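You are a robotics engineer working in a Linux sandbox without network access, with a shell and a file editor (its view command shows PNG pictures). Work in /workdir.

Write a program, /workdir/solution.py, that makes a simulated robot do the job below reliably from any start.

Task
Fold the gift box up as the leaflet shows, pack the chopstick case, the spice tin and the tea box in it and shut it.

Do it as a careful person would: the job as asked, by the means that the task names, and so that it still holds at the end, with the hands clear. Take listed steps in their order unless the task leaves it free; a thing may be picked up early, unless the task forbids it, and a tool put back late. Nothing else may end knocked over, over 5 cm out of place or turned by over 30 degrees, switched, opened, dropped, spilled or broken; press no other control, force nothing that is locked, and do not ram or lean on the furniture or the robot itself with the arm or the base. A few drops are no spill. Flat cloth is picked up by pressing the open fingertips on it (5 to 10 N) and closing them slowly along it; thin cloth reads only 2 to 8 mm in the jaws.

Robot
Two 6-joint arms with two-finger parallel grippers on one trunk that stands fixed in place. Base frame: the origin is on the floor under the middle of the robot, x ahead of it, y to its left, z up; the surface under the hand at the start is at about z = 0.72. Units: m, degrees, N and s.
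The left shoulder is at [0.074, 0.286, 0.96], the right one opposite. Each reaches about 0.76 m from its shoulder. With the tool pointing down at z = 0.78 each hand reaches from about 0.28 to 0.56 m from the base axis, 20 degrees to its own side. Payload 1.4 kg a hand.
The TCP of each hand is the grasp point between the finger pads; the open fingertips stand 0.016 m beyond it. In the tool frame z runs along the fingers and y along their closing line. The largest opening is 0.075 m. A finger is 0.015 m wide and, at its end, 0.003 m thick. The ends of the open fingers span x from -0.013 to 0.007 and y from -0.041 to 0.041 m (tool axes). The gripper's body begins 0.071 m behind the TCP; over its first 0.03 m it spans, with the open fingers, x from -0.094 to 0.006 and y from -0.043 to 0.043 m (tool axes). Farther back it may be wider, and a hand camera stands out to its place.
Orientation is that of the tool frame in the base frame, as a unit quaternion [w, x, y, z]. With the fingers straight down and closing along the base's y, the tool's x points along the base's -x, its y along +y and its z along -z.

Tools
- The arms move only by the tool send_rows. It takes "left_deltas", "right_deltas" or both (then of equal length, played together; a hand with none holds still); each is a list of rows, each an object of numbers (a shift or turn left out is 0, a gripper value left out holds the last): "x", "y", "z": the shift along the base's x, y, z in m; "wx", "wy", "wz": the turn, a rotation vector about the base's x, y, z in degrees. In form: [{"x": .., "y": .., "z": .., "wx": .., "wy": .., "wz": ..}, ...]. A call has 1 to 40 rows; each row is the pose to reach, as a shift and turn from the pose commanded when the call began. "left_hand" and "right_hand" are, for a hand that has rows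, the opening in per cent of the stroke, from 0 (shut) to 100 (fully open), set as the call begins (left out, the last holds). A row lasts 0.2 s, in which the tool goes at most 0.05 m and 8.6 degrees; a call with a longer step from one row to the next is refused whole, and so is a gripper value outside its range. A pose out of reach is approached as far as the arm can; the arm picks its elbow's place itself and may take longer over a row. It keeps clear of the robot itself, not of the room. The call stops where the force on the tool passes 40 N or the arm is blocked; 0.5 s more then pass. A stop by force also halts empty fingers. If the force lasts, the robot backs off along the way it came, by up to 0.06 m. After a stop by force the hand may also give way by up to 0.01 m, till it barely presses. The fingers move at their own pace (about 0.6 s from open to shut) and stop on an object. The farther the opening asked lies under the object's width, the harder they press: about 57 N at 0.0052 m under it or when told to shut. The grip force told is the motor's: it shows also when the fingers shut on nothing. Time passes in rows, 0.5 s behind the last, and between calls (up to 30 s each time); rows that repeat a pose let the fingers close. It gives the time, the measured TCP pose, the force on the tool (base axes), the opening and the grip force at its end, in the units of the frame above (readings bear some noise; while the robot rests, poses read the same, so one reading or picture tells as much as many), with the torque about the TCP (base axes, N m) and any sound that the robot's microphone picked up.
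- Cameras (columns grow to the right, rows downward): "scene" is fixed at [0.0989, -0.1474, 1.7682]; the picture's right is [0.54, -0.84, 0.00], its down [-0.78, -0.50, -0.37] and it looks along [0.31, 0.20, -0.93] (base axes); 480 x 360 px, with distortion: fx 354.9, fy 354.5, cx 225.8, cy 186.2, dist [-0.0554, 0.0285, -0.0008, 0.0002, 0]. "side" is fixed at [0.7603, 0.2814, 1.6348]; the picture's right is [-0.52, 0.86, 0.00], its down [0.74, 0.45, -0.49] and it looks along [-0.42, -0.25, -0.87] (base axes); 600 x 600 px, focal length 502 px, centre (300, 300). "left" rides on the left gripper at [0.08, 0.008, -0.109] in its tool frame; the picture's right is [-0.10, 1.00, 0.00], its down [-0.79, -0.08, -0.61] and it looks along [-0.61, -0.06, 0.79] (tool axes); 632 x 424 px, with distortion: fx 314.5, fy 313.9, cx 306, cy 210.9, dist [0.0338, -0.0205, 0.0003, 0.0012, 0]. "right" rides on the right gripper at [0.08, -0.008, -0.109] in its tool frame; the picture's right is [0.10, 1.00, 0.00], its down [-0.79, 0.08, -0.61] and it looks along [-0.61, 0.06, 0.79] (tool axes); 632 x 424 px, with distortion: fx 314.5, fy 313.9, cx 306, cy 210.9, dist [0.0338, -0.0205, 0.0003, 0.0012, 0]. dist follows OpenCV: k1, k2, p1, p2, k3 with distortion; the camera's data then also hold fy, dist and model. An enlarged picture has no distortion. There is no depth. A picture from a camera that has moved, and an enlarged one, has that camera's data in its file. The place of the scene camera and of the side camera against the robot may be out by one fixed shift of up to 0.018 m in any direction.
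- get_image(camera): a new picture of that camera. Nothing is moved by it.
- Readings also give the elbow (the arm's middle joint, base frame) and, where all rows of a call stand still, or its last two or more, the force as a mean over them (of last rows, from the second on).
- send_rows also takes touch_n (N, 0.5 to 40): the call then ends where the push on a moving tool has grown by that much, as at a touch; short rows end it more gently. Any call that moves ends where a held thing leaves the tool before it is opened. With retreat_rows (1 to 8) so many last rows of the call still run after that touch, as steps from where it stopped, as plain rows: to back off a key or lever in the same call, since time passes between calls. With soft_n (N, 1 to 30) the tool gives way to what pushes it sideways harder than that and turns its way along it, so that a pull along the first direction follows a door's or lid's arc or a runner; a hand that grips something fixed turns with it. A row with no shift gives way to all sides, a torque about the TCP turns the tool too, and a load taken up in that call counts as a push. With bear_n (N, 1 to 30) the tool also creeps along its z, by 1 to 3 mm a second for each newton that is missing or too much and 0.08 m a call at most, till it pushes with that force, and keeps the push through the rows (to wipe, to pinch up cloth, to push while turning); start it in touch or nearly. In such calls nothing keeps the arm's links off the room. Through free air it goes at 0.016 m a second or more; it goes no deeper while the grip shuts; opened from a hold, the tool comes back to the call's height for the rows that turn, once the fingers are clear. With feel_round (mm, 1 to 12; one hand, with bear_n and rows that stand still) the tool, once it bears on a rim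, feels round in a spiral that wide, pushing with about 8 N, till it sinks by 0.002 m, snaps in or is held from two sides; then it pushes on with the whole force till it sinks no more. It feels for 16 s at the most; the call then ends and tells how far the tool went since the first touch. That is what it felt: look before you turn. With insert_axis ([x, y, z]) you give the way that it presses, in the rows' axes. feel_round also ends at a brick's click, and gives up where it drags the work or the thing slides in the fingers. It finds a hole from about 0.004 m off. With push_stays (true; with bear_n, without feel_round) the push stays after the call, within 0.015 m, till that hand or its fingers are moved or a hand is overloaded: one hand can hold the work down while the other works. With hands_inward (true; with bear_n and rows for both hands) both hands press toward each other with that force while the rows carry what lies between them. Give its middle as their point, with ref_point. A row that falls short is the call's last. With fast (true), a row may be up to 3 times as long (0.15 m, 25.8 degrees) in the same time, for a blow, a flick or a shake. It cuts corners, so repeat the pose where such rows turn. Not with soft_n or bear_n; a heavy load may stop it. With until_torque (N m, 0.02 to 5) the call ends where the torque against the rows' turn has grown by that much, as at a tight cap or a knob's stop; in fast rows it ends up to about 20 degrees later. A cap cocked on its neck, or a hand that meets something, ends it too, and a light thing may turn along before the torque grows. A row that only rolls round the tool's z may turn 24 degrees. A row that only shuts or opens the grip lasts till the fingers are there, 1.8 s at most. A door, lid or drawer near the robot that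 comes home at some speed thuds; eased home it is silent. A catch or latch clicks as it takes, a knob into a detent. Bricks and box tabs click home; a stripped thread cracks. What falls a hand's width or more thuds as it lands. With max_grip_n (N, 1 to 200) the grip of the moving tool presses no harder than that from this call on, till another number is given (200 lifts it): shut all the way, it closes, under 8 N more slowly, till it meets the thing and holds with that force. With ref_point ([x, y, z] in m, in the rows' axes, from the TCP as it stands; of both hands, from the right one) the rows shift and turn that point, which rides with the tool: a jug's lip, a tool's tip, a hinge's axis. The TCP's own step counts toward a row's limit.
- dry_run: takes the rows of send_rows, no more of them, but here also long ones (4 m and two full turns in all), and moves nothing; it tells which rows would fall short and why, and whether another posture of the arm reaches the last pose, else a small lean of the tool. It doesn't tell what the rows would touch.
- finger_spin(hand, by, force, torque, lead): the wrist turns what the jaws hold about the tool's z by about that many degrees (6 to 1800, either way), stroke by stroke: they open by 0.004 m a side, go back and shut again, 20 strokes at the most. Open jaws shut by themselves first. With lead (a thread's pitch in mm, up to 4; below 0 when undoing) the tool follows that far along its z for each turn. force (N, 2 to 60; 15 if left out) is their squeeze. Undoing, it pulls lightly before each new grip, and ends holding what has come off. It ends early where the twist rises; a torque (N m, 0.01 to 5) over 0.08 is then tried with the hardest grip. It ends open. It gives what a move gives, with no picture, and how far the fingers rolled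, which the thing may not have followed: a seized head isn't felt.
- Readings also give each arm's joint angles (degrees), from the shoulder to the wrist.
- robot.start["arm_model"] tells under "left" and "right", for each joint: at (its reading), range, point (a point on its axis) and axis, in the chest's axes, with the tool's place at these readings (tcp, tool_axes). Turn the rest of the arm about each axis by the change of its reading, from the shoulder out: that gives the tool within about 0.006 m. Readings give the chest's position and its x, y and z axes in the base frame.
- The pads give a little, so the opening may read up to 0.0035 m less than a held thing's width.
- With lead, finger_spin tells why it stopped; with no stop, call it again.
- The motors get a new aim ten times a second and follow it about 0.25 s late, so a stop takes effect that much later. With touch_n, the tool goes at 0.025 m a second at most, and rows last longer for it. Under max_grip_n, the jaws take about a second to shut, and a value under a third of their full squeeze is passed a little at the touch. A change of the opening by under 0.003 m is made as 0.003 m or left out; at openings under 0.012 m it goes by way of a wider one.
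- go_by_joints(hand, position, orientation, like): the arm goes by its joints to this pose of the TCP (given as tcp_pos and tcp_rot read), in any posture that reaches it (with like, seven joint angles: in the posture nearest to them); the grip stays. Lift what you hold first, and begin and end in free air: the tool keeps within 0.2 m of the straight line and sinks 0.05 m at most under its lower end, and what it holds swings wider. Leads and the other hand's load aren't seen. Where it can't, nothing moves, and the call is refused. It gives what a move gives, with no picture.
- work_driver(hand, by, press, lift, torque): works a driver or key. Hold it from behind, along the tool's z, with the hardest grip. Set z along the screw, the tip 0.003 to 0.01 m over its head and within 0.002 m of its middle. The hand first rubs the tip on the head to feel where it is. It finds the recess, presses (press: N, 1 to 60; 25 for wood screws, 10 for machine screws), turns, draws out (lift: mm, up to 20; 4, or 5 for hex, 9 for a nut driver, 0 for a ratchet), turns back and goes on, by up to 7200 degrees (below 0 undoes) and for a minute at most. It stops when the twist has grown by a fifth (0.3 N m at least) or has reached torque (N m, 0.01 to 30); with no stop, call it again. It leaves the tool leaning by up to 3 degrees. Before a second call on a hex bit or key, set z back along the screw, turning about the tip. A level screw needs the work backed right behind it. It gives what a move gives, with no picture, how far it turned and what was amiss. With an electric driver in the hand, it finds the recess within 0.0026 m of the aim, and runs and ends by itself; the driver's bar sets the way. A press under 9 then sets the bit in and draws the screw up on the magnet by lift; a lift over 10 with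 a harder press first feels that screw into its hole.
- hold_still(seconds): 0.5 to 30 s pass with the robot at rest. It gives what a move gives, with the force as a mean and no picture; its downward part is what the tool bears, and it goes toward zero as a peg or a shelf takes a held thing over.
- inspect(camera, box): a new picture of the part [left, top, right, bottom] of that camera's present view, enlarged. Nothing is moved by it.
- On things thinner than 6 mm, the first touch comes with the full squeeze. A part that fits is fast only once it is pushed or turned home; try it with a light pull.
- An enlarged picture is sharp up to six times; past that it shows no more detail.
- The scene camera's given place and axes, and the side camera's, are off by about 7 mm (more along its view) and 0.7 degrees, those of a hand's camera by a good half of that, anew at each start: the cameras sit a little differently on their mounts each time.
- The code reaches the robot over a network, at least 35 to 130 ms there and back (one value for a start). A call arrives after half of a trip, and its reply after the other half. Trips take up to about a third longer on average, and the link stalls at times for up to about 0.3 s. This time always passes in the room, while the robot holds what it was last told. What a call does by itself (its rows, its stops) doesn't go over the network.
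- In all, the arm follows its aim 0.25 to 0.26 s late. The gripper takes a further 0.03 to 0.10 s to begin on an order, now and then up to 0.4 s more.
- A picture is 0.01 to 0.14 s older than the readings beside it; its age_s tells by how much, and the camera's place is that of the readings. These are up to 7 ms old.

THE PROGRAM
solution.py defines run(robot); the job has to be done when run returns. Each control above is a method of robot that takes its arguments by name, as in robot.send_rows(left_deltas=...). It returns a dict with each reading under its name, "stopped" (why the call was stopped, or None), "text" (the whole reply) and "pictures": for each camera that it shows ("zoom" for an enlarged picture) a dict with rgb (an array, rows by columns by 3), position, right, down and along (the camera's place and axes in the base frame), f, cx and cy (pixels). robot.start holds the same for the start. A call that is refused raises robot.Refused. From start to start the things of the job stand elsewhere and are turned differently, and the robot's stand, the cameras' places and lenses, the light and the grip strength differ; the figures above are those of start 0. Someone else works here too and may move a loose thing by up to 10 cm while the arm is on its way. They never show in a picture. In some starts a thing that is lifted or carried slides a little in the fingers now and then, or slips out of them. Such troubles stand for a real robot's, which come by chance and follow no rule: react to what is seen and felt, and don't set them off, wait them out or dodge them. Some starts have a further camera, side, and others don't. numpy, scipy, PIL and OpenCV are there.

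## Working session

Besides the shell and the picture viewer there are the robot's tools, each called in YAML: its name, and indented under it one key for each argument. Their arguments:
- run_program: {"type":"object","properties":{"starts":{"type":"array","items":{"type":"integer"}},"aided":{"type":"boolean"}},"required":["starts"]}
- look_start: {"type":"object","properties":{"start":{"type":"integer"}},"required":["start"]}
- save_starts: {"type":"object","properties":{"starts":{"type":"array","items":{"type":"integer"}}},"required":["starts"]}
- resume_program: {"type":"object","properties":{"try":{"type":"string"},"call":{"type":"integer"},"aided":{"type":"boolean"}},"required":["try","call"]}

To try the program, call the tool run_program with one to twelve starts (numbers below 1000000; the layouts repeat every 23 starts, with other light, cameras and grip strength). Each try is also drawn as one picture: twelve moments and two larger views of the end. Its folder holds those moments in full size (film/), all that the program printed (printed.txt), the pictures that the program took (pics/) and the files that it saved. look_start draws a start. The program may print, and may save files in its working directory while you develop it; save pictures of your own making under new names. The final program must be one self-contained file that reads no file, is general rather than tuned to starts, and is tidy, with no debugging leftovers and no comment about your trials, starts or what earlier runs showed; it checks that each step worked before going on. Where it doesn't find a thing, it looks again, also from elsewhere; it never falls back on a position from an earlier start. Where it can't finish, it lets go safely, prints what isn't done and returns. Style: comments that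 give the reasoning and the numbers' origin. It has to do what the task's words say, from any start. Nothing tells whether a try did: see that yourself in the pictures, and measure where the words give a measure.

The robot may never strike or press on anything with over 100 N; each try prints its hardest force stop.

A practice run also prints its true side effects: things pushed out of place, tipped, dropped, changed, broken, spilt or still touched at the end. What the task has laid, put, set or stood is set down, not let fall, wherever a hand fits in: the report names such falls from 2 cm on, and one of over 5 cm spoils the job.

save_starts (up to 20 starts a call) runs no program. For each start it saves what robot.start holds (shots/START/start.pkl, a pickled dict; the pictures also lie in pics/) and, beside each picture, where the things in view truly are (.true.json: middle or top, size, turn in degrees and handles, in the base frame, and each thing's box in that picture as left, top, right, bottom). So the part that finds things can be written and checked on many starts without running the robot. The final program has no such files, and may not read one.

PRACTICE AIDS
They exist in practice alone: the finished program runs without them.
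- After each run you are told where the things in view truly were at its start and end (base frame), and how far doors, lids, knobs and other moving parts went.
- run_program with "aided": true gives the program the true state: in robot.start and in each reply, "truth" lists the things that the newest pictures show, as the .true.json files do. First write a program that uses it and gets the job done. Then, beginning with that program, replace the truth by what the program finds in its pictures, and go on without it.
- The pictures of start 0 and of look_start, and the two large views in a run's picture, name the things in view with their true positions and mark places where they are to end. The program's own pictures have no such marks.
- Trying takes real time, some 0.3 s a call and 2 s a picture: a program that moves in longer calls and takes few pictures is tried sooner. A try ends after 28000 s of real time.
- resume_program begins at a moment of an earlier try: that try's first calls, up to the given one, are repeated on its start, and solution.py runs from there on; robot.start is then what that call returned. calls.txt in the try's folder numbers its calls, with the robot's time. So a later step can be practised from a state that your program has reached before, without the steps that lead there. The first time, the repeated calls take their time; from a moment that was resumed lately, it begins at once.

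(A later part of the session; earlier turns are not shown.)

run_program:
  starts: [0,1,2,3,6,10,11,12,13,14,15,16]
  aided: true

```text
start 0: the program ran to its end; ended at 902 s after 392 calls; force stops 0; side effects: none; picture: runs/085_start0/film.png
truly, at the start (base frame, m): gift box middle [0.45, -0.078, 0.721], turned 14.0 degrees; chopstick case middle [0.241, 0.301, 0.728], turned 122.0 degrees; gift box inside top [0.449, -0.075, 0.722], turned 14.0 degrees; spice tin middle [0.323, -0.272, 0.729], turned -18.0 degrees; tea box middle [0.417, -0.412, 0.729], turned -19.0 degrees; gift box left lid wing middle [0.306, 0.066, 0.721], turned to 0.0 degrees (shut 90.0, open 0.0); gift box left back ear middle [0.32, -0.022, 0.721], turned to 0.0 degrees (shut 90.0, open 0.0); gift box lid middle [0.409, 0.09, 0.721], turned to -0.0 degrees (shut 90.0, open 0.0); gift box left front ear middle [0.36, -0.188, 0.721], turned to -0.0 degrees (shut 90.0, open 0.0); gift box left wall top middle [0.299, -0.115, 0.721], turned to 0.0 degrees (shut 90.0, open 0.0); gift box left outer wall middle [0.331, -0.107, 0.721], turned to -0.0 degrees (shut 90.0, open 0.0); gift box back wall middle [0.429, 0.006, 0.721], turned to -0.0 degrees (shut 90.0, open 0.0); gift box left inner wall middle [0.267, -0.123, 0.721], turned to 0.0 degrees (shut 90.0, open 0.0); gift box tuck flap middle [0.389, 0.17, 0.721], turned to -0.0 degrees (shut 90.0, open 0.0); gift box front wall middle [0.471, -0.163, 0.721], turned to 0.0 degrees (shut 90.0, open 0.0); gift box right lid wing middle [0.512, 0.116, 0.721], turned to 0.0 degrees (shut 90.0, open 0.0)
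truly, at the end (base frame, m): gift box middle [0.411, 0.0, 0.721], turned -89.0 degrees; chopstick case middle [0.367, 0.37, 0.728], turned -180.0 degrees; gift box inside top [0.415, 0.0, 0.722], turned -89.0 degrees; spice tin middle [0.413, 0.033, 0.731], turned 0.0 degrees; tea box middle [0.417, -0.412, 0.729], turned -19.0 degrees
truly, parts that move: gift box left lid wing turns from 90 (shut) to 0 (open) degrees: 0 at the start, 0 to 0.1 on the way, 0.1 at the end; gift box left back ear turns from 90 (shut) to 0 (open) degrees: 0 at the start, -4.3 to 157.1 on the way, 89.5 at the end; gift box lid turns from 90 (shut) to 0 (open) degrees: -0 at the start, -23.5 to 9.7 on the way, -9.2 at the end; gift box left front ear turns from 90 (shut) to 0 (open) degrees: -0 at the start, -18.2 to 168.7 on the way, 89.5 at the end; gift box left wall top turns from 90 (shut) to 0 (open) degrees: 0 at the start, 0 to 103.4 on the way, 87.4 at the end; gift box left outer wall turns from 90 (shut) to 0 (open) degrees: -0 at the start, -0 to 90.4 on the way, 89.6 at the end; gift box back wall turns from 90 (shut) to 0 (open) degrees: -0 at the start, -0 to 141.2 on the way, 89.2 at the end; gift box left inner wall turns from 90 (shut) to 0 (open) degrees: 0 at the start, 0 to 108.6 on the way, 93 at the end

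start 1: the program ran to its end; ended at 644 s after 281 calls; force stops 0; side effects: gift box is still touched; gift box left front ear is still touched; gift box left back ear is still touched; gift box right side is still touched; gift box right inner is still touched; gift box left side is still touched; picture: runs/085_start1/film.png
truly, at the start (base frame, m): gift box middle [0.495, -0.05, 0.721], turned 31.0 degrees; chopstick case middle [0.486, 0.221, 0.728], turned -20.0 degrees; gift box inside top [0.493, -0.046, 0.722], turned 31.0 degrees; spice tin middle [0.547, -0.363, 0.729], turned -9.0 degrees; tea box middle [0.386, -0.374, 0.729], turned -160.0 degrees; gift box left lid wing middle [0.314, 0.044, 0.721], turned to 0.0 degrees (shut 90.0, open 0.0); gift box lid middle [0.405, 0.098, 0.721], turned to -0.0 degrees (shut 90.0, open 0.0); gift box left back ear middle [0.354, -0.036, 0.721], turned to 0.0 degrees (shut 90.0, open 0.0); gift box tuck flap middle [0.362, 0.169, 0.721], turned to -0.0 degrees (shut 90.0, open 0.0); gift box back wall middle [0.449, 0.025, 0.721], turned to -0.0 degrees (shut 90.0, open 0.0); gift box left inner wall middle [0.334, -0.147, 0.721], turned to 0.0 degrees (shut 90.0, open 0.0); gift box left outer wall middle [0.39, -0.113, 0.721], turned to -0.0 degrees (shut 90.0, open 0.0); gift box right lid wing middle [0.495, 0.154, 0.721], turned to 0.0 degrees (shut 90.0, open 0.0); gift box left wall top middle [0.362, -0.13, 0.721], turned to 0.0 degrees (shut 90.0, open 0.0); gift box left front ear middle [0.442, -0.182, 0.721], turned to -0.0 degrees (shut 90.0, open 0.0); gift box right back ear middle [0.547, 0.082, 0.721], turned to 0.0 degrees (shut 90.0, open 0.0)
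truly, at the end (base frame, m): gift box middle [0.41, -0.005, 0.721], turned -93.0 degrees; chopstick case middle [0.487, 0.366, 0.728], turned -1.0 degrees; gift box inside top [0.414, -0.005, 0.722], turned -93.0 degrees; spice tin middle [0.547, -0.363, 0.729], turned -9.0 degrees; tea box middle [0.386, -0.374, 0.729], turned -160.0 degrees; gift box right inner wall middle [0.406, -0.082, 0.753], turned to 68.2 degrees (shut 90.0, open 0.0); gift box right outer wall middle [0.406, -0.096, 0.752], turned to 90.4 degrees (shut 90.0, open 0.0); gift box left front ear middle [0.382, 0.085, 0.75], turned to 89.7 degrees (shut 90.0, open 0.0); gift box right back ear middle [0.438, -0.094, 0.751], turned to 91.0 degrees (shut 90.0, open 0.0); gift box right front ear middle [0.375, -0.091, 0.75], turned to 91.3 degrees (shut 90.0, open 0.0); gift box left back ear middle [0.446, 0.082, 0.751], turned to 89.9 degrees (shut 90.0, open 0.0); gift box left outer wall middle [0.415, 0.117, 0.721], turned to 0.1 degrees (shut 90.0, open 0.0); gift box right wall top middle [0.406, -0.093, 0.783], turned to 95.9 degrees (shut 90.0, open 0.0); gift box left wall top middle [0.416, 0.15, 0.721], turned to 0.4 degrees (shut 90.0, open 0.0); gift box back wall middle [0.467, -0.008, 0.752], turned to 88.1 degrees (shut 90.0, open 0.0); gift box front wall middle [0.354, -0.003, 0.752], turned to 90.3 degrees (shut 90.0, open 0.0)
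truly, parts that move: gift box left lid wing turns from 90 (shut) to 0 (open) degrees: 0 at the start, -1 to 0.1 on the way, -1 at the end; gift box lid turns from 90 (shut) to 0 (open) degrees: -0 at the start, -24.8 to 9.4 on the way, -10 at the end; gift box left back ear turns from 90 (shut) to 0 (open) degrees: 0 at the start, -5.2 to 155.7 on the way, 89.9 at the end; gift box tuck flap turns from 90 (shut) to 0 (open) degrees: -0 at the start, -0 to 49.4 on the way, 17.5 at the end; gift box back wall turns from 90 (shut) to 0 (open) degrees: -0 at the start, -0 to 141.8 on the way, 88.1 at the end; gift box left inner wall turns from 90 (shut) to 0 (open) degrees: 0 at the start, 0 to 0 on the way, -0 at the end; gift box left outer wall turns from 90 (shut) to 0 (open) degrees: -0 at the start, -0 to 7.9 on the way, 0.1 at the end; gift box right lid wing turns from 90 (shut) to 0 (open) degrees: 0 at the start, -5 to 1.4 on the way, 1.4 at the end

start 2: the program ran to its end; ended at 796 s after 353 calls; force stops 0; side effects: none; picture: runs/085_start2/film.png
truly, at the start (base frame, m): gift box middle [0.433, -0.024, 0.721], turned -174.0 degrees; chopstick case middle [0.48, 0.209, 0.728], turned 40.0 degrees; gift box inside top [0.433, -0.028, 0.722], turned -174.0 degrees; spice tin middle [0.451, -0.385, 0.729], turned -95.0 degrees; tea box middle [0.365, -0.458, 0.729], turned 43.0 degrees; gift box right lid wing middle [0.348, -0.209, 0.721], turned to 0.0 degrees (shut 90.0, open 0.0); gift box right back ear middle [0.33, -0.122, 0.721], turned to 0.0 degrees (shut 90.0, open 0.0); gift box tuck flap middle [0.462, -0.278, 0.721], turned to -0.0 degrees (shut 90.0, open 0.0); gift box lid middle [0.453, -0.196, 0.721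], turned to -0.0 degrees (shut 90.0, open 0.0); gift box back wall middle [0.443, -0.111, 0.721], turned to -0.0 degrees (shut 90.0, open 0.0); gift box right inner wall middle [0.246, -0.045, 0.721], turned to 0.0 degrees (shut 90.0, open 0.0); gift box right wall top middle [0.279, -0.042, 0.721], turned to 0.0 degrees (shut 90.0, open 0.0); gift box right outer wall middle [0.312, -0.038, 0.721], turned to -0.0 degrees (shut 90.0, open 0.0); gift box left lid wing middle [0.558, -0.185, 0.721], turned to 0.0 degrees (shut 90.0, open 0.0); gift box left back ear middle [0.555, -0.096, 0.721], turned to 0.0 degrees (shut 90.0, open 0.0); gift box front wall middle [0.423, 0.062, 0.721], turned to 0.0 degrees (shut 90.0, open 0.0)
truly, at the end (base frame, m): gift box middle [0.403, 0.006, 0.721], turned -89.0 degrees; chopstick case middle [0.473, 0.374, 0.728], turned 1.0 degrees; gift box inside top [0.407, 0.006, 0.722], turned -89.0 degrees; spice tin middle [0.405, 0.036, 0.731], turned 0.0 degrees; tea box middle [0.365, -0.458, 0.729], turned 43.0 degrees
truly, parts that move: gift box right lid wing turns from 90 (shut) to 0 (open) degrees: 0 at the start, 0 to 1.7 on the way, 1.4 at the end; gift box right back ear turns from 90 (shut) to 0 (open) degrees: 0 at the start, -1.8 to 158.5 on the way, 89.5 at the end; gift box tuck flap turns from 90 (shut) to 0 (open) degrees: -0 at the start, -0 to 52.4 on the way, 18.5 at the end; gift box lid turns from 90 (shut) to 0 (open) degrees: -0 at the start, -19.9 to 9.6 on the way, -7.1 at the end; gift box back wall turns from 90 (shut) to 0 (open) degrees: -0 at the start, -0 to 138.8 on the way, 89.2 at the end; gift box right inner wall turns from 90 (shut) to 0 (open) degrees: 0 at the start, 0 to 106.6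 on the way, 91.2 at the end; gift box right wall top turns from 90 (shut) to 0 (open) degrees: 0 at the start, 0 to 102.2 on the way, 89 at the end; gift box right outer wall turns from 90 (shut) to 0 (open) degrees: -0 at the start, -0 to 90.4 on the way, 89.6 at the end

start 3: the program ran to its end; ended at 1023 s after 476 calls; force stops 0; side effects: none; picture: runs/085_start3/film.png
truly, at the start (base frame, m): gift box middle [0.449, 0.077, 0.721], turned -137.0 degrees; chopstick case middle [0.574, 0.401, 0.728], turned -34.0 degrees; gift box inside top [0.451, 0.074, 0.722], turned -137.0 degrees; spice tin middle [0.441, -0.386, 0.729], turned 38.0 degrees; tea box middle [0.389, -0.174, 0.729], turned -84.0 degrees; gift box front wall middle [0.39, 0.141, 0.721], turned to 0.0 degrees (shut 90.0, open 0.0); gift box left front ear middle [0.474, 0.217, 0.721], turned to -0.0 degrees (shut 90.0, open 0.0); gift box right back ear middle [0.423, -0.062, 0.721], turned to 0.0 degrees (shut 90.0, open 0.0); gift box right inner wall middle [0.31, -0.05, 0.721], turned to 0.0 degrees (shut 90.0, open 0.0); gift box right lid wing middle [0.489, -0.123, 0.721], turned to 0.0 degrees (shut 90.0, open 0.0); gift box right wall top middle [0.334, -0.028, 0.721], turned to 0.0 degrees (shut 90.0, open 0.0); gift box right outer wall middle [0.359, -0.005, 0.721], turned to -0.0 degrees (shut 90.0, open 0.0); gift box right front ear middle [0.308, 0.064, 0.721], turned to -0.0 degrees (shut 90.0, open 0.0); gift box left outer wall middle [0.539, 0.16, 0.721], turned to -0.0 degrees (shut 90.0, open 0.0); gift box left wall top middle [0.563, 0.182, 0.721], turned to 0.0 degrees (shut 90.0, open 0.0); gift box left inner wall middle [0.587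, 0.204, 0.721], turned to 0.0 degrees (shut 90.0, open 0.0)
truly, at the end (base frame, m): gift box middle [0.4, 0.001, 0.721], turned -94.0 degrees; chopstick case middle [0.409, 0.004, 0.748], turned -94.0 degrees; gift box inside top [0.404, 0.0, 0.722], turned -94.0 degrees; spice tin middle [0.404, 0.029, 0.731], turned -5.0 degrees; tea box middle [0.4, -0.033, 0.731], turned 175.0 degrees
truly, parts that move: gift box front wall turns from 90 (shut) to 0 (open) degrees: 0 at the start, 0 to 149.1 on the way, 89.4 at the end; gift box left front ear turns from 90 (shut) to 0 (open) degrees: -0 at the start, -19.1 to 172 on the way, 89.5 at the end; gift box right back ear turns from 90 (shut) to 0 (open) degrees: 0 at the start, -3.5 to 158.2 on the way, 89.5 at the end; gift box right inner wall turns from 90 (shut) to 0 (open) degrees: 0 at the start, 0 to 110.1 on the way, 90.2 at the end; gift box right lid wing turns from 90 (shut) to 0 (open) degrees: 0 at the start, 0 to 166.6 on the way, 91.5 at the end; gift box right wall top turns from 90 (shut) to 0 (open) degrees: 0 at the start, 0 to 103 on the way, 89.8 at the end; gift box right outer wall turns from 90 (shut) to 0 (open) degrees: -0 at the start, -0 to 90.4 on the way, 89.6 at the end; gift box right front ear turns from 90 (shut) to 0 (open) degrees: -0 at the start, -19.1 to 165.6 on the way, 89.5 at the end

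start 6: the program ran to its end; ended at 548 s after 244 calls; force stops 1, the hardest at 40 N; side effects: none; picture: runs/085_start6/film.png
truly, at the start (base frame, m): gift box middle [0.535, 0.062, 0.721], turned 64.0 degrees; chopstick case middle [0.534, 0.348, 0.728], turned -128.0 degrees; gift box inside top [0.531, 0.063, 0.722], turned 64.0 degrees; spice tin middle [0.404, -0.322, 0.729], turned 117.0 degrees; tea box middle [0.478, -0.229, 0.729], turned -178.0 degrees; gift box tuck flap middle [0.305, 0.174, 0.721], turned to -0.0 degrees (shut 90.0, open 0.0); gift box lid middle [0.38, 0.137, 0.721], turned to -0.0 degrees (shut 90.0, open 0.0); gift box left lid wing middle [0.332, 0.043, 0.721], turned to 0.0 degrees (shut 90.0, open 0.0); gift box right lid wing middle [0.425, 0.233, 0.721], turned to 0.0 degrees (shut 90.0, open 0.0); gift box back wall middle [0.457, 0.1, 0.721], turned to -0.0 degrees (shut 90.0, open 0.0); gift box left inner wall middle [0.453, -0.108, 0.721], turned to 0.0 degrees (shut 90.0, open 0.0); gift box left back ear middle [0.409, -0.003, 0.721], turned to 0.0 degrees (shut 90.0, open 0.0); gift box left wall top middle [0.467, -0.078, 0.721], turned to 0.0 degrees (shut 90.0, open 0.0); gift box right back ear middle [0.508, 0.201, 0.721], turned to 0.0 degrees (shut 90.0, open 0.0); gift box left outer wall middle [0.482, -0.048, 0.721], turned to -0.0 degrees (shut 90.0, open 0.0); gift box left front ear middle [0.562, -0.078, 0.721], turned to -0.0 degrees (shut 90.0, open 0.0)
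truly, at the end (base frame, m): gift box middle [0.4, 0.004, 0.721], turned -91.0 degrees; chopstick case middle [0.53, 0.368, 0.728], turned 177.0 degrees; gift box inside top [0.404, 0.004, 0.722], turned -91.0 degrees; spice tin middle [0.406, -0.37, 0.729], turned -180.0 degrees; tea box middle [0.528, -0.371, 0.729], turned -179.0 degrees; gift box left inner wall middle [0.402, 0.192, 0.721], turned to 0.1 degrees (shut 90.0, open 0.0); gift box right inner wall middle [0.397, -0.184, 0.721], turned to 0.0 degrees (shut 90.0, open 0.0); gift box left wall top middle [0.402, 0.16, 0.721], turned to 0.4 degrees (shut 90.0, open 0.0); gift box right wall top middle [0.398, -0.151, 0.721], turned to 0.0 degrees (shut 90.0, open 0.0); gift box right front ear middle [0.333, -0.108, 0.749], turned to -10.1 degrees (shut 90.0, open 0.0); gift box left front ear middle [0.358, 0.11, 0.753], turned to 47.7 degrees (shut 90.0, open 0.0)
truly, parts that move: gift box tuck flap turns from 90 (shut) to 0 (open) degrees: -0 at the start, -0 to 51.9 on the way, 18.8 at the end; gift box lid turns from 90 (shut) to 0 (open) degrees: -0 at the start, -28.8 to 9.5 on the way, -12.6 at the end; gift box left lid wing turns from 90 (shut) to 0 (open) degrees: 0 at the start, -1.3 to 0.1 on the way, -1.2 at the end; gift box right lid wing turns from 90 (shut) to 0 (open) degrees: 0 at the start, -6.4 to 0.1 on the way, -1.1 at the end; gift box back wall turns from 90 (shut) to 0 (open) degrees: -0 at the start, -0.1 to 143.5 on the way, 68.6 at the end; gift box left inner wall turns from 90 (shut) to 0 (open) degrees: 0 at the start, 0 to 0.1 on the way, 0.1 at the end; gift box left back ear turns from 90 (shut) to 0 (open) degrees: 0 at the start, -6.4 to 167.1 on the way, 94.3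 at the end; gift box left wall top turns from 90 (shut) to 0 (open) degrees: 0 at the start, -0.1 to 0.4 on the way, 0.4 at the end

start 10: the program ran to its end; ended at 1150 s after 532 calls; force stops 0; side effects: none; picture: runs/085_start10/film.png
truly, at the start (base frame, m): gift box middle [0.474, -0.096, 0.721], turned 132.0 degrees; chopstick case middle [0.57, 0.223, 0.728], turned 109.0 degrees; gift box inside top [0.471, -0.098, 0.722], turned 132.0 degrees; spice tin middle [0.398, -0.384, 0.729], turned -124.0 degrees; tea box middle [0.522, -0.33, 0.729], turned -179.0 degrees; gift box right inner wall middle [0.347, 0.043, 0.721], turned to 0.0 degrees (shut 90.0, open 0.0); gift box right wall top middle [0.369, 0.019, 0.721], turned to 0.0 degrees (shut 90.0, open 0.0); gift box tuck flap middle [0.285, -0.268, 0.721], turned to -0.0 degrees (shut 90.0, open 0.0); gift box right outer wall middle [0.391, -0.006, 0.721], turned to -0.0 degrees (shut 90.0, open 0.0); gift box right back ear middle [0.334, -0.07, 0.721], turned to 0.0 degrees (shut 90.0, open 0.0); gift box lid middle [0.346, -0.212, 0.721], turned to -0.0 degrees (shut 90.0, open 0.0); gift box left lid wing middle [0.417, -0.291, 0.721], turned to 0.0 degrees (shut 90.0, open 0.0); gift box right front ear middle [0.46, 0.045, 0.721], turned to -0.0 degrees (shut 90.0, open 0.0); gift box right lid wing middle [0.274, -0.135, 0.721], turned to 0.0 degrees (shut 90.0, open 0.0); gift box back wall middle [0.41, -0.154, 0.721], turned to -0.0 degrees (shut 90.0, open 0.0); gift box left back ear middle [0.487, -0.237, 0.721], turned to 0.0 degrees (shut 90.0, open 0.0)
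truly, at the end (base frame, m): gift box middle [0.399, -0.004, 0.721], turned -86.0 degrees; chopstick case middle [0.41, -0.013, 0.748], turned 94.0 degrees; gift box inside top [0.403, -0.004, 0.722], turned -86.0 degrees; spice tin middle [0.405, 0.03, 0.731], turned -176.0 degrees; tea box middle [0.41, -0.035, 0.731], turned -176.0 degrees
truly, parts that move: gift box right inner wall turns from 90 (shut) to 0 (open) degrees: 0 at the start, -0.1 to 111.1 on the way, 91.1 at the end; gift box right wall top turns from 90 (shut) to 0 (open) degrees: 0 at the start, -0.1 to 103.5 on the way, 88.9 at the end; gift box tuck flap turns from 90 (shut) to 0 (open) degrees: -0 at the start, -0 to 123.7 on the way, 88.1 at the end; gift box right outer wall turns from 90 (shut) to 0 (open) degrees: -0 at the start, -0 to 90.4 on the way, 89.6 at the end; gift box right back ear turns from 90 (shut) to 0 (open) degrees: 0 at the start, -6.4 to 158.3 on the way, 89.5 at the end; gift box lid turns from 90 (shut) to 0 (open) degrees: -0 at the start, -26 to 91.5 on the way, 91.5 at the end; gift box left lid wing turns from 90 (shut) to 0 (open) degrees: 0 at the start, -4.8 to 168.8 on the way, 93.5 at the end; gift box right front ear turns from 90 (shut) to 0 (open) degrees: -0 at the start, -18.2 to 166 on the way, 89.5 at the end

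start 11: the program ran to its end; ended at 563 s after 252 calls; force stops 0; side effects: gift box is still touched; gift box right side is still touched; gift box right inner is still touched; picture: runs/085_start11/film.png
truly, at the start (base frame, m): gift box middle [0.335, -0.051, 0.721], turned -114.0 degrees; chopstick case middle [0.411, 0.206, 0.728], turned 32.0 degrees; gift box inside top [0.339, -0.053, 0.722], turned -114.0 degrees; spice tin middle [0.272, -0.389, 0.729], turned 155.0 degrees; tea box middle [0.513, -0.355, 0.729], turned -96.0 degrees; gift box front wall middle [0.256, -0.016, 0.721], turned to 0.0 degrees (shut 90.0, open 0.0); gift box left front ear middle [0.303, 0.087, 0.721], turned to -0.0 degrees (shut 90.0, open 0.0); gift box left outer wall middle [0.385, 0.06, 0.721], turned to -0.0 degrees (shut 90.0, open 0.0); gift box right front ear middle [0.211, -0.12, 0.721], turned to -0.0 degrees (shut 90.0, open 0.0); gift box left wall top middle [0.398, 0.09, 0.721], turned to 0.0 degrees (shut 90.0, open 0.0); gift box back wall middle [0.414, -0.087, 0.721], turned to -0.0 degrees (shut 90.0, open 0.0); gift box right outer wall middle [0.285, -0.163, 0.721], turned to -0.0 degrees (shut 90.0, open 0.0); gift box left inner wall middle [0.412, 0.12, 0.721], turned to 0.0 degrees (shut 90.0, open 0.0); gift box left back ear middle [0.459, 0.017, 0.721], turned to 0.0 degrees (shut 90.0, open 0.0); gift box right lid wing middle [0.451, -0.219, 0.721], turned to 0.0 degrees (shut 90.0, open 0.0); gift box right wall top middle [0.272, -0.193, 0.721], turned to 0.0 degrees (shut 90.0, open 0.0)
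truly, at the end (base frame, m): gift box middle [0.407, 0.01, 0.721], turned -89.0 degrees; chopstick case middle [0.397, 0.37, 0.728], turned 0.0 degrees; gift box inside top [0.411, 0.01, 0.722], turned -89.0 degrees; spice tin middle [0.272, -0.389, 0.729], turned 155.0 degrees; tea box middle [0.51, -0.373, 0.729], turned 0.0 degrees; gift box right inner wall middle [0.409, -0.058, 0.757], turned to 43.6 degrees (shut 90.0, open 0.0); gift box right outer wall middle [0.409, -0.081, 0.752], turned to 89.9 degrees (shut 90.0, open 0.0); gift box left front ear middle [0.374, 0.097, 0.751], turned to 91.5 degrees (shut 90.0, open 0.0); gift box right front ear middle [0.377, -0.078, 0.751], turned to 90.3 degrees (shut 90.0, open 0.0); gift box left outer wall middle [0.405, 0.132, 0.721], turned to 0.1 degrees (shut 90.0, open 0.0); gift box right wall top middle [0.409, -0.078, 0.783], turned to 101.6 degrees (shut 90.0, open 0.0); gift box right back ear middle [0.442, -0.078, 0.752], turned to 89.5 degrees (shut 90.0, open 0.0); gift box left back ear middle [0.439, 0.101, 0.752], turned to 86.8 degrees (shut 90.0, open 0.0); gift box left wall top middle [0.404, 0.166, 0.721], turned to 0.1 degrees (shut 90.0, open 0.0); gift box front wall middle [0.351, 0.009, 0.752], turned to 89.0 degrees (shut 90.0, open 0.0); gift box left inner wall middle [0.404, 0.198, 0.721], turned to -0.0 degrees (shut 90.0, open 0.0)
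truly, parts that move: gift box front wall turns from 90 (shut) to 0 (open) degrees: 0 at the start, 0 to 147.8 on the way, 89 at the end; gift box left front ear turns from 90 (shut) to 0 (open) degrees: -0 at the start, -14.5 to 172 on the way, 91.5 at the end; gift box left outer wall turns from 90 (shut) to 0 (open) degrees: -0 at the start, -0 to 8 on the way, 0.1 at the end; gift box right front ear turns from 90 (shut) to 0 (open) degrees: -0 at the start, -14.5 to 165.3 on the way, 90.3 at the end; gift box left wall top turns from 90 (shut) to 0 (open) degrees: 0 at the start, 0 to 0.1 on the way, 0.1 at the end; gift box back wall turns from 90 (shut) to 0 (open) degrees: -0 at the start, -0 to 141.3 on the way, 86.8 at the end; gift box right outer wall turns from 90 (shut) to 0 (open) degrees: -0 at the start, -0 to 89.9 on the way, 89.9 at the end; gift box left inner wall turns from 90 (shut) to 0 (open) degrees: 0 at the start, 0 to 0 on the way, -0 at the end

start 12: the program ran to its end; ended at 929 s after 440 calls; force stops 0; side effects: none; picture: runs/085_start12/film.png
truly, at the start (base frame, m): gift box middle [0.37, -0.077, 0.721], turned -56.0 degrees; chopstick case middle [0.542, 0.229, 0.728], turned 83.0 degrees; gift box inside top [0.374, -0.075, 0.722], turned -56.0 degrees; spice tin middle [0.322, -0.391, 0.729], turned -104.0 degrees; tea box middle [0.43, -0.335, 0.729], turned -4.0 degrees; gift box left wall top middle [0.283, 0.052, 0.721], turned to 0.0 degrees (shut 90.0, open 0.0); gift box left outer wall middle [0.302, 0.024, 0.721], turned to -0.0 degrees (shut 90.0, open 0.0); gift box left inner wall middle [0.265, 0.079, 0.721], turned to 0.0 degrees (shut 90.0, open 0.0); gift box left front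 ear middle [0.236, -0.031, 0.721], turned to -0.0 degrees (shut 90.0, open 0.0); gift box left back ear middle [0.377, 0.065, 0.721], turned to 0.0 degrees (shut 90.0, open 0.0); gift box right front ear middle [0.363, -0.219, 0.721], turned to -0.0 degrees (shut 90.0, open 0.0); gift box front wall middle [0.299, -0.126, 0.721], turned to 0.0 degrees (shut 90.0, open 0.0); gift box back wall middle [0.442, -0.028, 0.721], turned to -0.0 degrees (shut 90.0, open 0.0); gift box left lid wing middle [0.455, 0.108, 0.721], turned to 0.0 degrees (shut 90.0, open 0.0); gift box right outer wall middle [0.439, -0.178, 0.721], turned to -0.0 degrees (shut 90.0, open 0.0); gift box right wall top middle [0.458, -0.205, 0.721], turned to 0.0 degrees (shut 90.0, open 0.0)
truly, at the end (base frame, m): gift box middle [0.414, -0.004, 0.721], turned -86.0 degrees; chopstick case middle [0.424, -0.01, 0.748], turned 94.0 degrees; gift box inside top [0.418, -0.004, 0.722], turned -86.0 degrees; spice tin middle [0.412, 0.025, 0.731], turned 4.0 degrees; tea box middle [0.418, -0.036, 0.731], turned 4.0 degrees
truly, parts that move: gift box left wall top turns from 90 (shut) to 0 (open) degrees: 0 at the start, 0 to 103.8 on the way, 88.6 at the end; gift box left outer wall turns from 90 (shut) to 0 (open) degrees: -0 at the start, -0 to 90.4 on the way, 89.6 at the end; gift box left inner wall turns from 90 (shut) to 0 (open) degrees: 0 at the start, 0 to 109.2 on the way, 91.5 at the end; gift box left front ear turns from 90 (shut) to 0 (open) degrees: -0 at the start, -14.7 to 170.8 on the way, 89.5 at the end; gift box left back ear turns from 90 (shut) to 0 (open) degrees: 0 at the start, -4.8 to 158.6 on the way, 89.5 at the end; gift box right front ear turns from 90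 (shut) to 0 (open) degrees: -0 at the start, -14.7 to 165.6 on the way, 89.5 at the end; gift box front wall turns from 90 (shut) to 0 (open) degrees: 0 at the start, 0 to 148 on the way, 89.4 at the end; gift box back wall turns from 90 (shut) to 0 (open) degrees: -0 at the start, -0 to 141.6 on the way, 90.7 at the end

start 13: the program ran to its end; ended at 327 s after 188 calls; force stops 4, the hardest at 57 N; side effects: none; picture: runs/085_start13/film.png
truly, at the start (base frame, m): gift box middle [0.473, 0.07, 0.721], turned 106.0 degrees; chopstick case middle [0.357, 0.334, 0.728], turned -50.0 degrees; gift box inside top [0.469, 0.069, 0.722], turned 106.0 degrees; spice tin middle [0.283, -0.224, 0.729], turned -137.0 degrees; tea box middle [0.487, -0.273, 0.729], turned -11.0 degrees; gift box right back ear middle [0.359, 0.155, 0.721], turned to 0.0 degrees (shut 90.0, open 0.0); gift box right wall top middle [0.429, 0.219, 0.721], turned to 0.0 degrees (shut 90.0, open 0.0); gift box right outer wall middle [0.439, 0.187, 0.721], turned to -0.0 degrees (shut 90.0, open 0.0); gift box right inner wall middle [0.42, 0.251, 0.721], turned to 0.0 degrees (shut 90.0, open 0.0); gift box right lid wing middle [0.276, 0.123, 0.721], turned to 0.0 degrees (shut 90.0, open 0.0); gift box back wall middle [0.389, 0.046, 0.721], turned to -0.0 degrees (shut 90.0, open 0.0); gift box lid middle [0.307, 0.022, 0.721], turned to -0.0 degrees (shut 90.0, open 0.0); gift box right front ear middle [0.523, 0.203, 0.721], turned to -0.0 degrees (shut 90.0, open 0.0); gift box left lid wing middle [0.335, -0.08, 0.721], turned to 0.0 degrees (shut 90.0, open 0.0); gift box tuck flap middle [0.227, -0.001, 0.721], turned to -0.0 degrees (shut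 90.0, open 0.0); gift box front wall middle [0.556, 0.095, 0.721], turned to 0.0 degrees (shut 90.0, open 0.0)
truly, at the end (base frame, m): gift box middle [0.351, -0.01, 0.721], turned 151.0 degrees; chopstick case middle [0.374, 0.363, 0.728], turned -2.0 degrees; gift box inside top [0.349, -0.014, 0.722], turned 151.0 degrees; spice tin middle [0.363, -0.378, 0.729], turned 179.0 degrees; tea box middle [0.48, -0.382, 0.729], turned -1.0 degrees; gift box tuck flap middle [0.226, -0.233, 0.721], turned to 0.2 degrees (shut 90.0, open 0.0); gift box left lid wing middle [0.358, -0.214, 0.721], turned to 0.1 degrees (shut 90.0, open 0.0); gift box lid middle [0.267, -0.161, 0.721], turned to 0.0 degrees (shut 90.0, open 0.0); gift box right front ear middle [0.295, 0.12, 0.721], turned to -0.0 degrees (shut 90.0, open 0.0)
truly, parts that move: gift box right back ear turns from 90 (shut) to 0 (open) degrees: 0 at the start, 0 to 0.1 on the way, 0.1 at the end; gift box right wall top turns from 90 (shut) to 0 (open) degrees: 0 at the start, 0 to 0.2 on the way, 0.2 at the end; gift box right outer wall turns from 90 (shut) to 0 (open) degrees: -0 at the start, -0 to -0 on the way, -0 at the end; gift box right inner wall turns from 90 (shut) to 0 (open) degrees: 0 at the start, 0 to 0 on the way, 0 at the end; gift box right lid wing turns from 90 (shut) to 0 (open) degrees: 0 at the start, 0 to 0 on the way, 0 at the end; gift box back wall turns from 90 (shut) to 0 (open) degrees: -0 at the start, -0 to -0 on the way, -0 at the end; gift box lid turns from 90 (shut) to 0 (open) degrees: -0 at the start, -0 to -0 on the way, 0 at the end; gift box right front ear turns from 90 (shut) to 0 (open) degrees: -0 at the start, -0 to -0 on the way, -0 at the end

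start 14: the program ran to its end; ended at 936 s after 431 calls; force stops 0; side effects: none; picture: runs/085_start14/film.png
truly, at the start (base frame, m): gift box middle [0.49, 0.027, 0.721], turned 40.0 degrees; chopstick case middle [0.591, 0.422, 0.728], turned 3.0 degrees; gift box inside top [0.487, 0.03, 0.722], turned 40.0 degrees; spice tin middle [0.582, -0.237, 0.729], turned -108.0 degrees; tea box middle [0.685, -0.31, 0.729], turned 72.0 degrees; gift box left lid wing middle [0.296, 0.092, 0.721], turned to 0.0 degrees (shut 90.0, open 0.0); gift box lid middle [0.378, 0.159, 0.721], turned to -0.0 degrees (shut 90.0, open 0.0); gift box left back ear middle [0.348, 0.019, 0.721], turned to 0.0 degrees (shut 90.0, open 0.0); gift box back wall middle [0.433, 0.094, 0.721], turned to -0.0 degrees (shut 90.0, open 0.0); gift box tuck flap middle [0.325, 0.222, 0.721], turned to -0.0 degrees (shut 90.0, open 0.0); gift box left outer wall middle [0.396, -0.052, 0.721], turned to -0.0 degrees (shut 90.0, open 0.0); gift box left wall top middle [0.371, -0.073, 0.721], turned to -0.0 degrees (shut 90.0, open 0.0); gift box right lid wing middle [0.458, 0.228, 0.721], turned to 0.0 degrees (shut 90.0, open 0.0); gift box left inner wall middle [0.346, -0.094, 0.721], turned to -0.0 degrees (shut 90.0, open 0.0); gift box right back ear middle [0.521, 0.165, 0.721], turned to 0.0 degrees (shut 90.0, open 0.0); gift box left front ear middle [0.458, -0.111, 0.721], turned to -0.0 degrees (shut 90.0, open 0.0)
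truly, at the end (base frame, m): gift box middle [0.393, -0.004, 0.721], turned -84.0 degrees; chopstick case middle [0.399, 0.0, 0.748], turned -83.0 degrees; gift box inside top [0.397, -0.003, 0.722], turned -84.0 degrees; spice tin middle [0.395, 0.026, 0.731], turned -173.0 degrees; tea box middle [0.397, -0.039, 0.731], turned 6.0 degrees
truly, parts that move: gift box left lid wing turns from 90 (shut) to 0 (open) degrees: 0 at the start, 0 to 170.2 on the way, 93.7 at the end; gift box lid turns from 90 (shut) to 0 (open) degrees: -0 at the start, -19.1 to 91.5 on the way, 91.5 at the end; gift box left back ear turns from 90 (shut) to 0 (open) degrees: 0 at the start, -2.5 to 156.7 on the way, 89.5 at the end; gift box back wall turns from 90 (shut) to 0 (open) degrees: -0 at the start, -0.1 to 139.5 on the way, 90.7 at the end; gift box tuck flap turns from 90 (shut) to 0 (open) degrees: -0 at the start, -0 to 119.6 on the way, 88.1 at the end; gift box left outer wall turns from 90 (shut) to 0 (open) degrees: -0 at the start, -0 to 90.5 on the way, 89.6 at the end; gift box left wall top turns from 90 (shut) to 0 (open) degrees: -0 at the start, -0 to 103.4 on the way, 88.6 at the end; gift box right lid wing turns from 90 (shut) to 0 (open) degrees: 0 at the start, -4 to 166.6 on the way, 92.6 at the end

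start 15: the program ran to its end; ended at 826 s after 369 calls; force stops 0; side effects: none; picture: runs/085_start15/film.png
truly, at the start (base frame, m): gift box middle [0.475, -0.102, 0.721], turned 91.0 degrees; chopstick case middle [0.307, 0.097, 0.728], turned -177.0 degrees; gift box inside top [0.471, -0.102, 0.722], turned 91.0 degrees; spice tin middle [0.384, -0.432, 0.729], turned -134.0 degrees; tea box middle [0.539, -0.422, 0.729], turned -163.0 degrees; gift box right lid wing middle [0.299, 0.0, 0.721], turned to 0.0 degrees (shut 90.0, open 0.0); gift box lid middle [0.303, -0.106, 0.721], turned to -0.0 degrees (shut 90.0, open 0.0); gift box right back ear middle [0.387, 0.009, 0.721], turned to 0.0 degrees (shut 90.0, open 0.0); gift box tuck flap middle [0.22, -0.108, 0.721], turned to -0.0 degrees (shut 90.0, open 0.0); gift box back wall middle [0.388, -0.104, 0.721], turned to -0.0 degrees (shut 90.0, open 0.0); gift box right outer wall middle [0.473, 0.02, 0.721], turned to -0.0 degrees (shut 90.0, open 0.0); gift box right wall top middle [0.472, 0.053, 0.721], turned to 0.0 degrees (shut 90.0, open 0.0); gift box left lid wing middle [0.304, -0.212, 0.721], turned to 0.0 degrees (shut 90.0, open 0.0); gift box right inner wall middle [0.471, 0.086, 0.721], turned to 0.0 degrees (shut 90.0, open 0.0); gift box left back ear middle [0.393, -0.217, 0.721], turned to 0.0 degrees (shut 90.0, open 0.0); gift box right front ear middle [0.558, 0.013, 0.721], turned to -0.0 degrees (shut 90.0, open 0.0)
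truly, at the end (base frame, m): gift box middle [0.413, -0.001, 0.721], turned -91.0 degrees; chopstick case middle [0.373, 0.368, 0.728], turned 179.0 degrees; gift box inside top [0.417, -0.001, 0.722], turned -91.0 degrees; spice tin middle [0.415, 0.03, 0.731], turned 179.0 degrees; tea box middle [0.539, -0.422, 0.729], turned -163.0 degrees
truly, parts that move: gift box right lid wing turns from 90 (shut) to 0 (open) degrees: 0 at the start, 0 to 1.5 on the way, 1.4 at the end; gift box lid turns from 90 (shut) to 0 (open) degrees: -0 at the start, -21.8 to 9.8 on the way, -8.1 at the end; gift box right back ear turns from 90 (shut) to 0 (open) degrees: 0 at the start, -3.6 to 158.8 on the way, 89.5 at the end; gift box tuck flap turns from 90 (shut) to 0 (open) degrees: -0 at the start, -0 to 51.8 on the way, 18.5 at the end; gift box back wall turns from 90 (shut) to 0 (open) degrees: -0 at the start, -0 to 140.6 on the way, 89.2 at the end; gift box right outer wall turns from 90 (shut) to 0 (open) degrees: -0 at the start, -0 to 90.4 on the way, 89.6 at the end; gift box right wall top turns from 90 (shut) to 0 (open) degrees: 0 at the start, 0 to 103.5 on the way, 89.2 at the end; gift box left lid wing turns from 90 (shut) to 0 (open) degrees: 0 at the start, -4.1 to 0.1 on the way, -1 at the end

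start 16: the program ran to its end; ended at 571 s after 253 calls; force stops 0; side effects: none; picture: runs/085_start16/film.png
truly, at the start (base frame, m): gift box middle [0.444, -0.075, 0.721], turned 44.0 degrees; chopstick case middle [0.449, 0.325, 0.728], turned -9.0 degrees; gift box inside top [0.442, -0.072, 0.722], turned 44.0 degrees; spice tin middle [0.435, -0.403, 0.729], turned -22.0 degrees; tea box middle [0.526, -0.336, 0.729], turned -86.0 degrees; gift box tuck flap middle [0.268, 0.11, 0.721], turned to -0.0 degrees (shut 90.0, open 0.0); gift box left inner wall middle [0.308, -0.205, 0.721], turned to 0.0 degrees (shut 90.0, open 0.0); gift box lid middle [0.325, 0.05, 0.721], turned to -0.0 degrees (shut 90.0, open 0.0); gift box left wall top middle [0.332, -0.182, 0.721], turned to 0.0 degrees (shut 90.0, open 0.0); gift box left front ear middle [0.421, -0.215, 0.721], turned to -0.0 degrees (shut 90.0, open 0.0); gift box left outer wall middle [0.356, -0.159, 0.721], turned to -0.0 degrees (shut 90.0, open 0.0); gift box left lid wing middle [0.248, -0.022, 0.721], turned to 0.0 degrees (shut 90.0, open 0.0); gift box back wall middle [0.384, -0.012, 0.721], turned to -0.0 degrees (shut 90.0, open 0.0); gift box right lid wing middle [0.401, 0.124, 0.721], turned to 0.0 degrees (shut 90.0, open 0.0); gift box left back ear middle [0.303, -0.091, 0.721], turned to 0.0 degrees (shut 90.0, open 0.0); gift box front wall middle [0.504, -0.138, 0.721], turned to 0.0 degrees (shut 90.0, open 0.0)
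truly, at the end (base frame, m): gift box middle [0.407, 0.008, 0.721], turned -93.0 degrees; chopstick case middle [0.445, 0.379, 0.728], turned 0.0 degrees; gift box inside top [0.411, 0.008, 0.722], turned -93.0 degrees; spice tin middle [0.435, -0.403, 0.729], turned -22.0 degrees; tea box middle [0.544, -0.361, 0.729], turned 1.0 degrees; gift box left inner wall middle [0.416, 0.196, 0.721], turned to 0.0 degrees (shut 90.0, open 0.0); gift box right inner wall middle [0.399, -0.18, 0.721], turned to -0.0 degrees (shut 90.0, open 0.0); gift box left wall top middle [0.415, 0.163, 0.721], turned to 0.4 degrees (shut 90.0, open 0.0)
truly, parts that move: gift box tuck flap turns from 90 (shut) to 0 (open) degrees: -0 at the start, -0 to 52.7 on the way, 18.9 at the end; gift box left inner wall turns from 90 (shut) to 0 (open) degrees: 0 at the start, 0 to 0 on the way, 0 at the end; gift box lid turns from 90 (shut) to 0 (open) degrees: -0 at the start, -25.5 to 9.8 on the way, -10.5 at the end; gift box left wall top turns from 90 (shut) to 0 (open) degrees: 0 at the start, 0 to 0.4 on the way, 0.4 at the end; gift box left front ear turns from 90 (shut) to 0 (open) degrees: -0 at the start, -21.7 to 171.5 on the way, 89.9 at the end; gift box left outer wall turns from 90 (shut) to 0 (open) degrees: -0 at the start, -0 to -0 on the way, 0 at the end; gift box left lid wing turns from 90 (shut) to 0 (open) degrees: 0 at the start, -1 to 0.1 on the way, -0.9 at the end; gift box back wall turns from 90 (shut) to 0 (open) degrees: -0 at the start, -0.1 to 142.2 on the way, 80.9 at the end
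```

```bash
cd /workdir && cat > src/s <<'E'
#!/bin/bash
# s [run]: one line per start: checkpoints, failures, stops
cd /workdir/runs; n=${1:-$(ls | tail -1 | cut -c1-3)}; for d in $(ls -d ${n}_start* | sort -V); do echo -n "${d#*start}: "; grep -E "^CHECK|^[a-z_]+: |^\[\(|^!" $d/out.txt | grep -Ev "heard: click|held thing left" | sed -E 's/CHECKPOINT (\w+) ([0-9]+).*/\1=\2/; s/^([^=]*)$/<\1>/' | cut -c1-150 | tr '\n' ' '; echo; done
E
chmod +x src/s; src/s
```

```text
0: cal=46 edges=141 walls=171 ears=236 side=276 sides=311 <pack: the spice tin is not to be seen> <pack: the spice tin is not to be seen> <pack: the spice tin is not to be seen> <pack: the spice tin is not to be seen> <[('run', 1531), ('attempt', 1016), ('pack', 952), ('find', 852)] Failed('the spice tin is not to be seen')> 
1: cal=45 <edges: the chopstick case has been moved> edges=132 walls=170 <ears: the left back ear is folded by only 54 degrees> ears=254 <!279 right hand out of reach, approached as far as the arm can: row 1 (row 1: the arm would meet the other arm; short by 0.006 m and 1.0 degrees)> <side: a hand fell short> <!280 left hand out of reach, approached as far as the arm can: row 1 (row 1: the arm would meet the other arm; short by 0.004 m and 2.0 degrees)> <[('run', 1529), ('attempt', 1019), ('withdraw', 1004), ('move', 596), ('play', 620)] Failed('a hand fell short')> <!281 left hand out of reach, approached as far as the arm can: row 1 (row 1: the arm would meet the other arm; short by 0.005 m and 2.0 degrees)> 
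2: cal=45 edges=109 walls=131 ears=196 side=236 sides=272 <pack: the spice tin is not to be seen> <pack: the spice tin is not to be seen> <pack: the spice tin is not to be seen> <pack: the spice tin is not to be seen> <[('run', 1531), ('attempt', 1016), ('pack', 952), ('find', 852)] Failed('the spice tin is not to be seen')> 
3: cal=43 edges=133 walls=155 ears=221 side=262 sides=297 <pack: the spice tin has been moved> pack=378 wings=422 <tuck: the tuck flap is folded by only 25 degrees> tuck=455 shut=472 
6: cal=43 edges=153 walls=175 <!209 stopped in row 4 (right hand): the force on the tool passed its limit at 40 N (the readings are from after the stop); the commanded pose is now  <ears: stopped in row 4 (right hand): the force on the tool passed its limit at 40 N (the readings are from after the stop); the commanded pose is now <ears: the left hand is off its path> <[('run', 1528), ('attempt', 1023), ('study', 807)] Failed('the box is not to be seen')> 
10: cal=46 edges=175 walls=205 <ears: the left back ear is folded by only 55 degrees> ears=288 side=329 sides=365 <pack: the left hand cannot reach> <pack: the left hand cannot reach> pack=440 wings=484 tuck=511 shut=528 
11: cal=45 edges=135 walls=157 ears=222 <!246 right hand out of reach, approached as far as the arm can: row 3 (row 3: the arm would meet the other arm; short by 0.004 m and 1.0 degrees)> <side: a hand fell short> <!249 left hand out of reach, approached as far as the arm can: row 1 (row 1: the arm would meet the other arm; short by 0.012 m and 1.0 degrees)> <!250 right hand out of reach, approached as far as the arm can: row 1 (row 1: the arm would meet the other arm; short by 0.007 m and 2.0 degrees)> <[('run', 1529), ('attempt', 1019), ('withdraw', 1004), ('move', 596), ('play', 620)] Failed('a hand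 fell short')> <!252 left hand out of reach, approached as far as the arm can: row 1 (row 1: the arm would meet the other arm; short by 0.014 m and 1.0 degrees)> 
12: cal=45 edges=127 walls=149 ears=215 side=255 sides=291 pack=350 wings=393 tuck=419 shut=436 
13: cal=54 <!126 stopped in row 8 (right hand): the force on the tool passed its limit at 57 N (the readings are from after the stop); the commanded pose is now  <edges: stopped in row 8 (right hand): the force on the tool passed its limit at 57 N (the readings are from after the stop); the commanded pose is no <!144 stopped in row 6 (right hand): the force on the tool passed its limit at 42 N (the readings are from after the stop); the commanded pose is now  <edges: stopped in row 6 (right hand): the force on the tool passed its limit at 42 N (the readings are from after the stop); the commanded pose is no <!162 stopped in row 7 (right hand): the force on the tool passed its limit at 55 N (the readings are from after the stop); the commanded pose is now  <edges: stopped in row 7 (right hand): the force on the tool passed its limit at 55 N (the readings are from after the stop); the commanded pose is no <!180 stopped in row 6 (right hand): the force on the tool passed its limit at 44 N (the readings are from after the stop); the commanded pose is now  <edges: stopped in row 6 (right hand): the force on the tool passed its limit at 44 N (the readings are from after the stop); the commanded pose is no <[('run', 1526), ('attempt', 1016), ('edges', 1106), ('drag', 1071), ('move', 596), ('play', 620)] Failed('stopped in row 6 (right hand): the force on 
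14: cal=45 edges=109 walls=131 ears=196 side=237 sides=273 pack=353 wings=396 tuck=410 shut=427 
15: cal=51 edges=124 walls=146 ears=212 side=252 sides=288 <pack: the spice tin is not to be seen> <pack: the spice tin is not to be seen> <pack: the spice tin is not to be seen> <pack: the spice tin is not to be seen> <[('run', 1531), ('attempt', 1016), ('pack', 952), ('find', 852)] Failed('the spice tin is not to be seen')> 
16: cal=45 edges=127 walls=149 <ears: the left back ear is folded by only 54 degrees> ears=232 <side: the box is not where and as it should be> <[('run', 1529), ('attempt', 1016), ('side', 1292), ('<lambda>', 1440), ('_', 1464), ('locate', 791)] Failed('the box is not where and as it should be 
```

```bash
cd /workdir
grep -c lifted runs/085*/out.txt | sed 's/.*start//; s/.out.txt//' | tr '\n' ' '; S=13 FROM="^#11[0-9]" TO="^#15" src/l; S=6 FROM="CHECKPOINT edges" src/l
```

```text
0:3 1:3 10:3 11:2 12:2 13:0 14:2 15:2 16:2 2:2 3:2 6:2 == 085_start13
#112 locate 345 0.86 err [-0.5 0.2 0.2]
drag 72.81 1 [100. -60.] [-120. 180.]
#115 locate 249 0.85 err [-0.4 0.2 0.3]
#120 locate 249 0.85 err [-16. -53.6 29. ]
#121 locate 339 0.86 err [-0.7 -0.3 -0.2]
drag 29.23 1 [80. -100.] [-80. 180.]
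#124 locate 272 0.87 err [-0.5 -0.1 0.3]
!126 stopped in row 8 (right hand): the force on the tool passed its limit at 57 N (the readings are from after the stop); the commanded pose is now the me
edges: stopped in row 8 (right hand): the force on the tool passed its limit at 57 N (the readings are from after the stop); the commanded pose is now the measured one
#135 locate 349 0.88 err [-0.5 0.5 0.2]
#139 locate 350 0.88 err [-0.4 0.4 0.2]
drag 28.87 1 [80. -100.] [-80. 180.]
#142 locate 265 0.85 err [-0.4 0.3 0.2]
!144 stopped in row 6 (right hand): the force on the tool passed its limit at 42 N (the readings are from after the stop); the commanded pose is now the me
edges: stopped in row 6 (right hand): the force on the tool passed its limit at 42 N (the readings are from after the stop); the commanded pose is now the measured one
#153 locate 346 0.87 err [-0.3 0.5 0.2]
== 085_start6
CHECKPOINT edges 153 t=309 11:55:09
#158 locate 355 0.89 err [0.7 0.9 -0.4] tf 29/23
#161 locate 268 0.85 err [0.5 0.7 -0.2]
#166 arc L [16 -40 175] e[-2 0 0] R [18 -20 25] e[0 -3 -7]
#168 low L [19 94 30] e[1 -2 0] R [18 -19 25] e[0 -2 -7]
#169 over L [16 17 33] e[-2 -1 1] R [18 -19 24] e[0 -2 -8]
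#175 locate 231 0.64 err [-0.5 -1. -0. ] fw 92 bw 80 lid -11 tf 27 lfe 0/-10
CHECKPOINT walls 175 t=384 11:56:49
#177 locate 182 0.64 err [-0. -0.5 0.1] tf 27/19 lfe 0/-10 rfe 0/-10
#183 shifted right 8 R [-79 30 41] e[-2 1 -1] w2
#188 locate 217 0.79 err [-0.3 0.3 0.5] fw 92 bw 80 lid -12 tf 27 rfe 0/-10
#190 locate 209 0.79 err [-0.2 0.7 0. ] tf 27/19 lfe 0/-10 rfe 0/-10
#196 shifted right 11 R [-20 -60 45] e[-2 1 2] w2
#201 locate 292 0.92 err [-0.2 0.8 0.4] fw 92 bw 79 lid -13 tf 19 lfe 0/-10 rfe 0/-10
#203 locate 293 0.91 err [-0.3 0.5 0.2] lfe 0/-10 rfe 0/-10
#206 locate 291 0.92 err [-0.3 0.1 0.1] fw 92/81 lfe 0/-10 rfe 0/-10
#208 ear L [-87 79 30] e[-30 33 11] R [39 -15 3] e[4 -3 -1] w54
!209 stopped in row 4 (right hand): the force on the tool passed its limit at 40 N (the readings are from after the stop); the commanded pose is now the me
ears: stopped in row 4 (right hand): the force on the tool passed its limit at 40 N (the readings are from after the stop); the commanded pose is now the measured one
#218 locate 191 0.53 err [-1. -0. -0.2] lfe 0/-10 rfe 0/-10
#220 locate 195 0.61 err [-0.4 -0.1 0.1] fw 92/80 lbe 0/52 rfe 0/-10
#223 locate 210 0.67 err [-0.3 0.3 -0. ] fw 92/80 lfe 0/-10 lbe 0/52 rfe 0/-10
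#225 ear L [-57 54 18] e[0 8 -1] R [40 -15 1] e[4 -3 -3] w54
#228 round L [-90 -39 24] e[-14 5 -7] w42 R [41 -15 1] e[5 -3 -3] w54
ears: the left hand is off its path
#237 locate 210 0.67 err [1.6 1.3 -0.2] lfe 0/48 rfe 0/-10
#238 locate 210 0.67 err [-1.4 4.3 -0.2] lfe 0/48 rfe 0/-10
#241 locate 210 0.67 err [-1.5 10.3 -0.2] lfe 0/48 rfe 0/-10
#244 locate 210 0.67 err [-1.5 10.3 -0.2] lfe 0/48 rfe 0/-10
[('run', 1528), ('attempt', 1023), ('study', 807)] Failed('the box is not to be seen')
```

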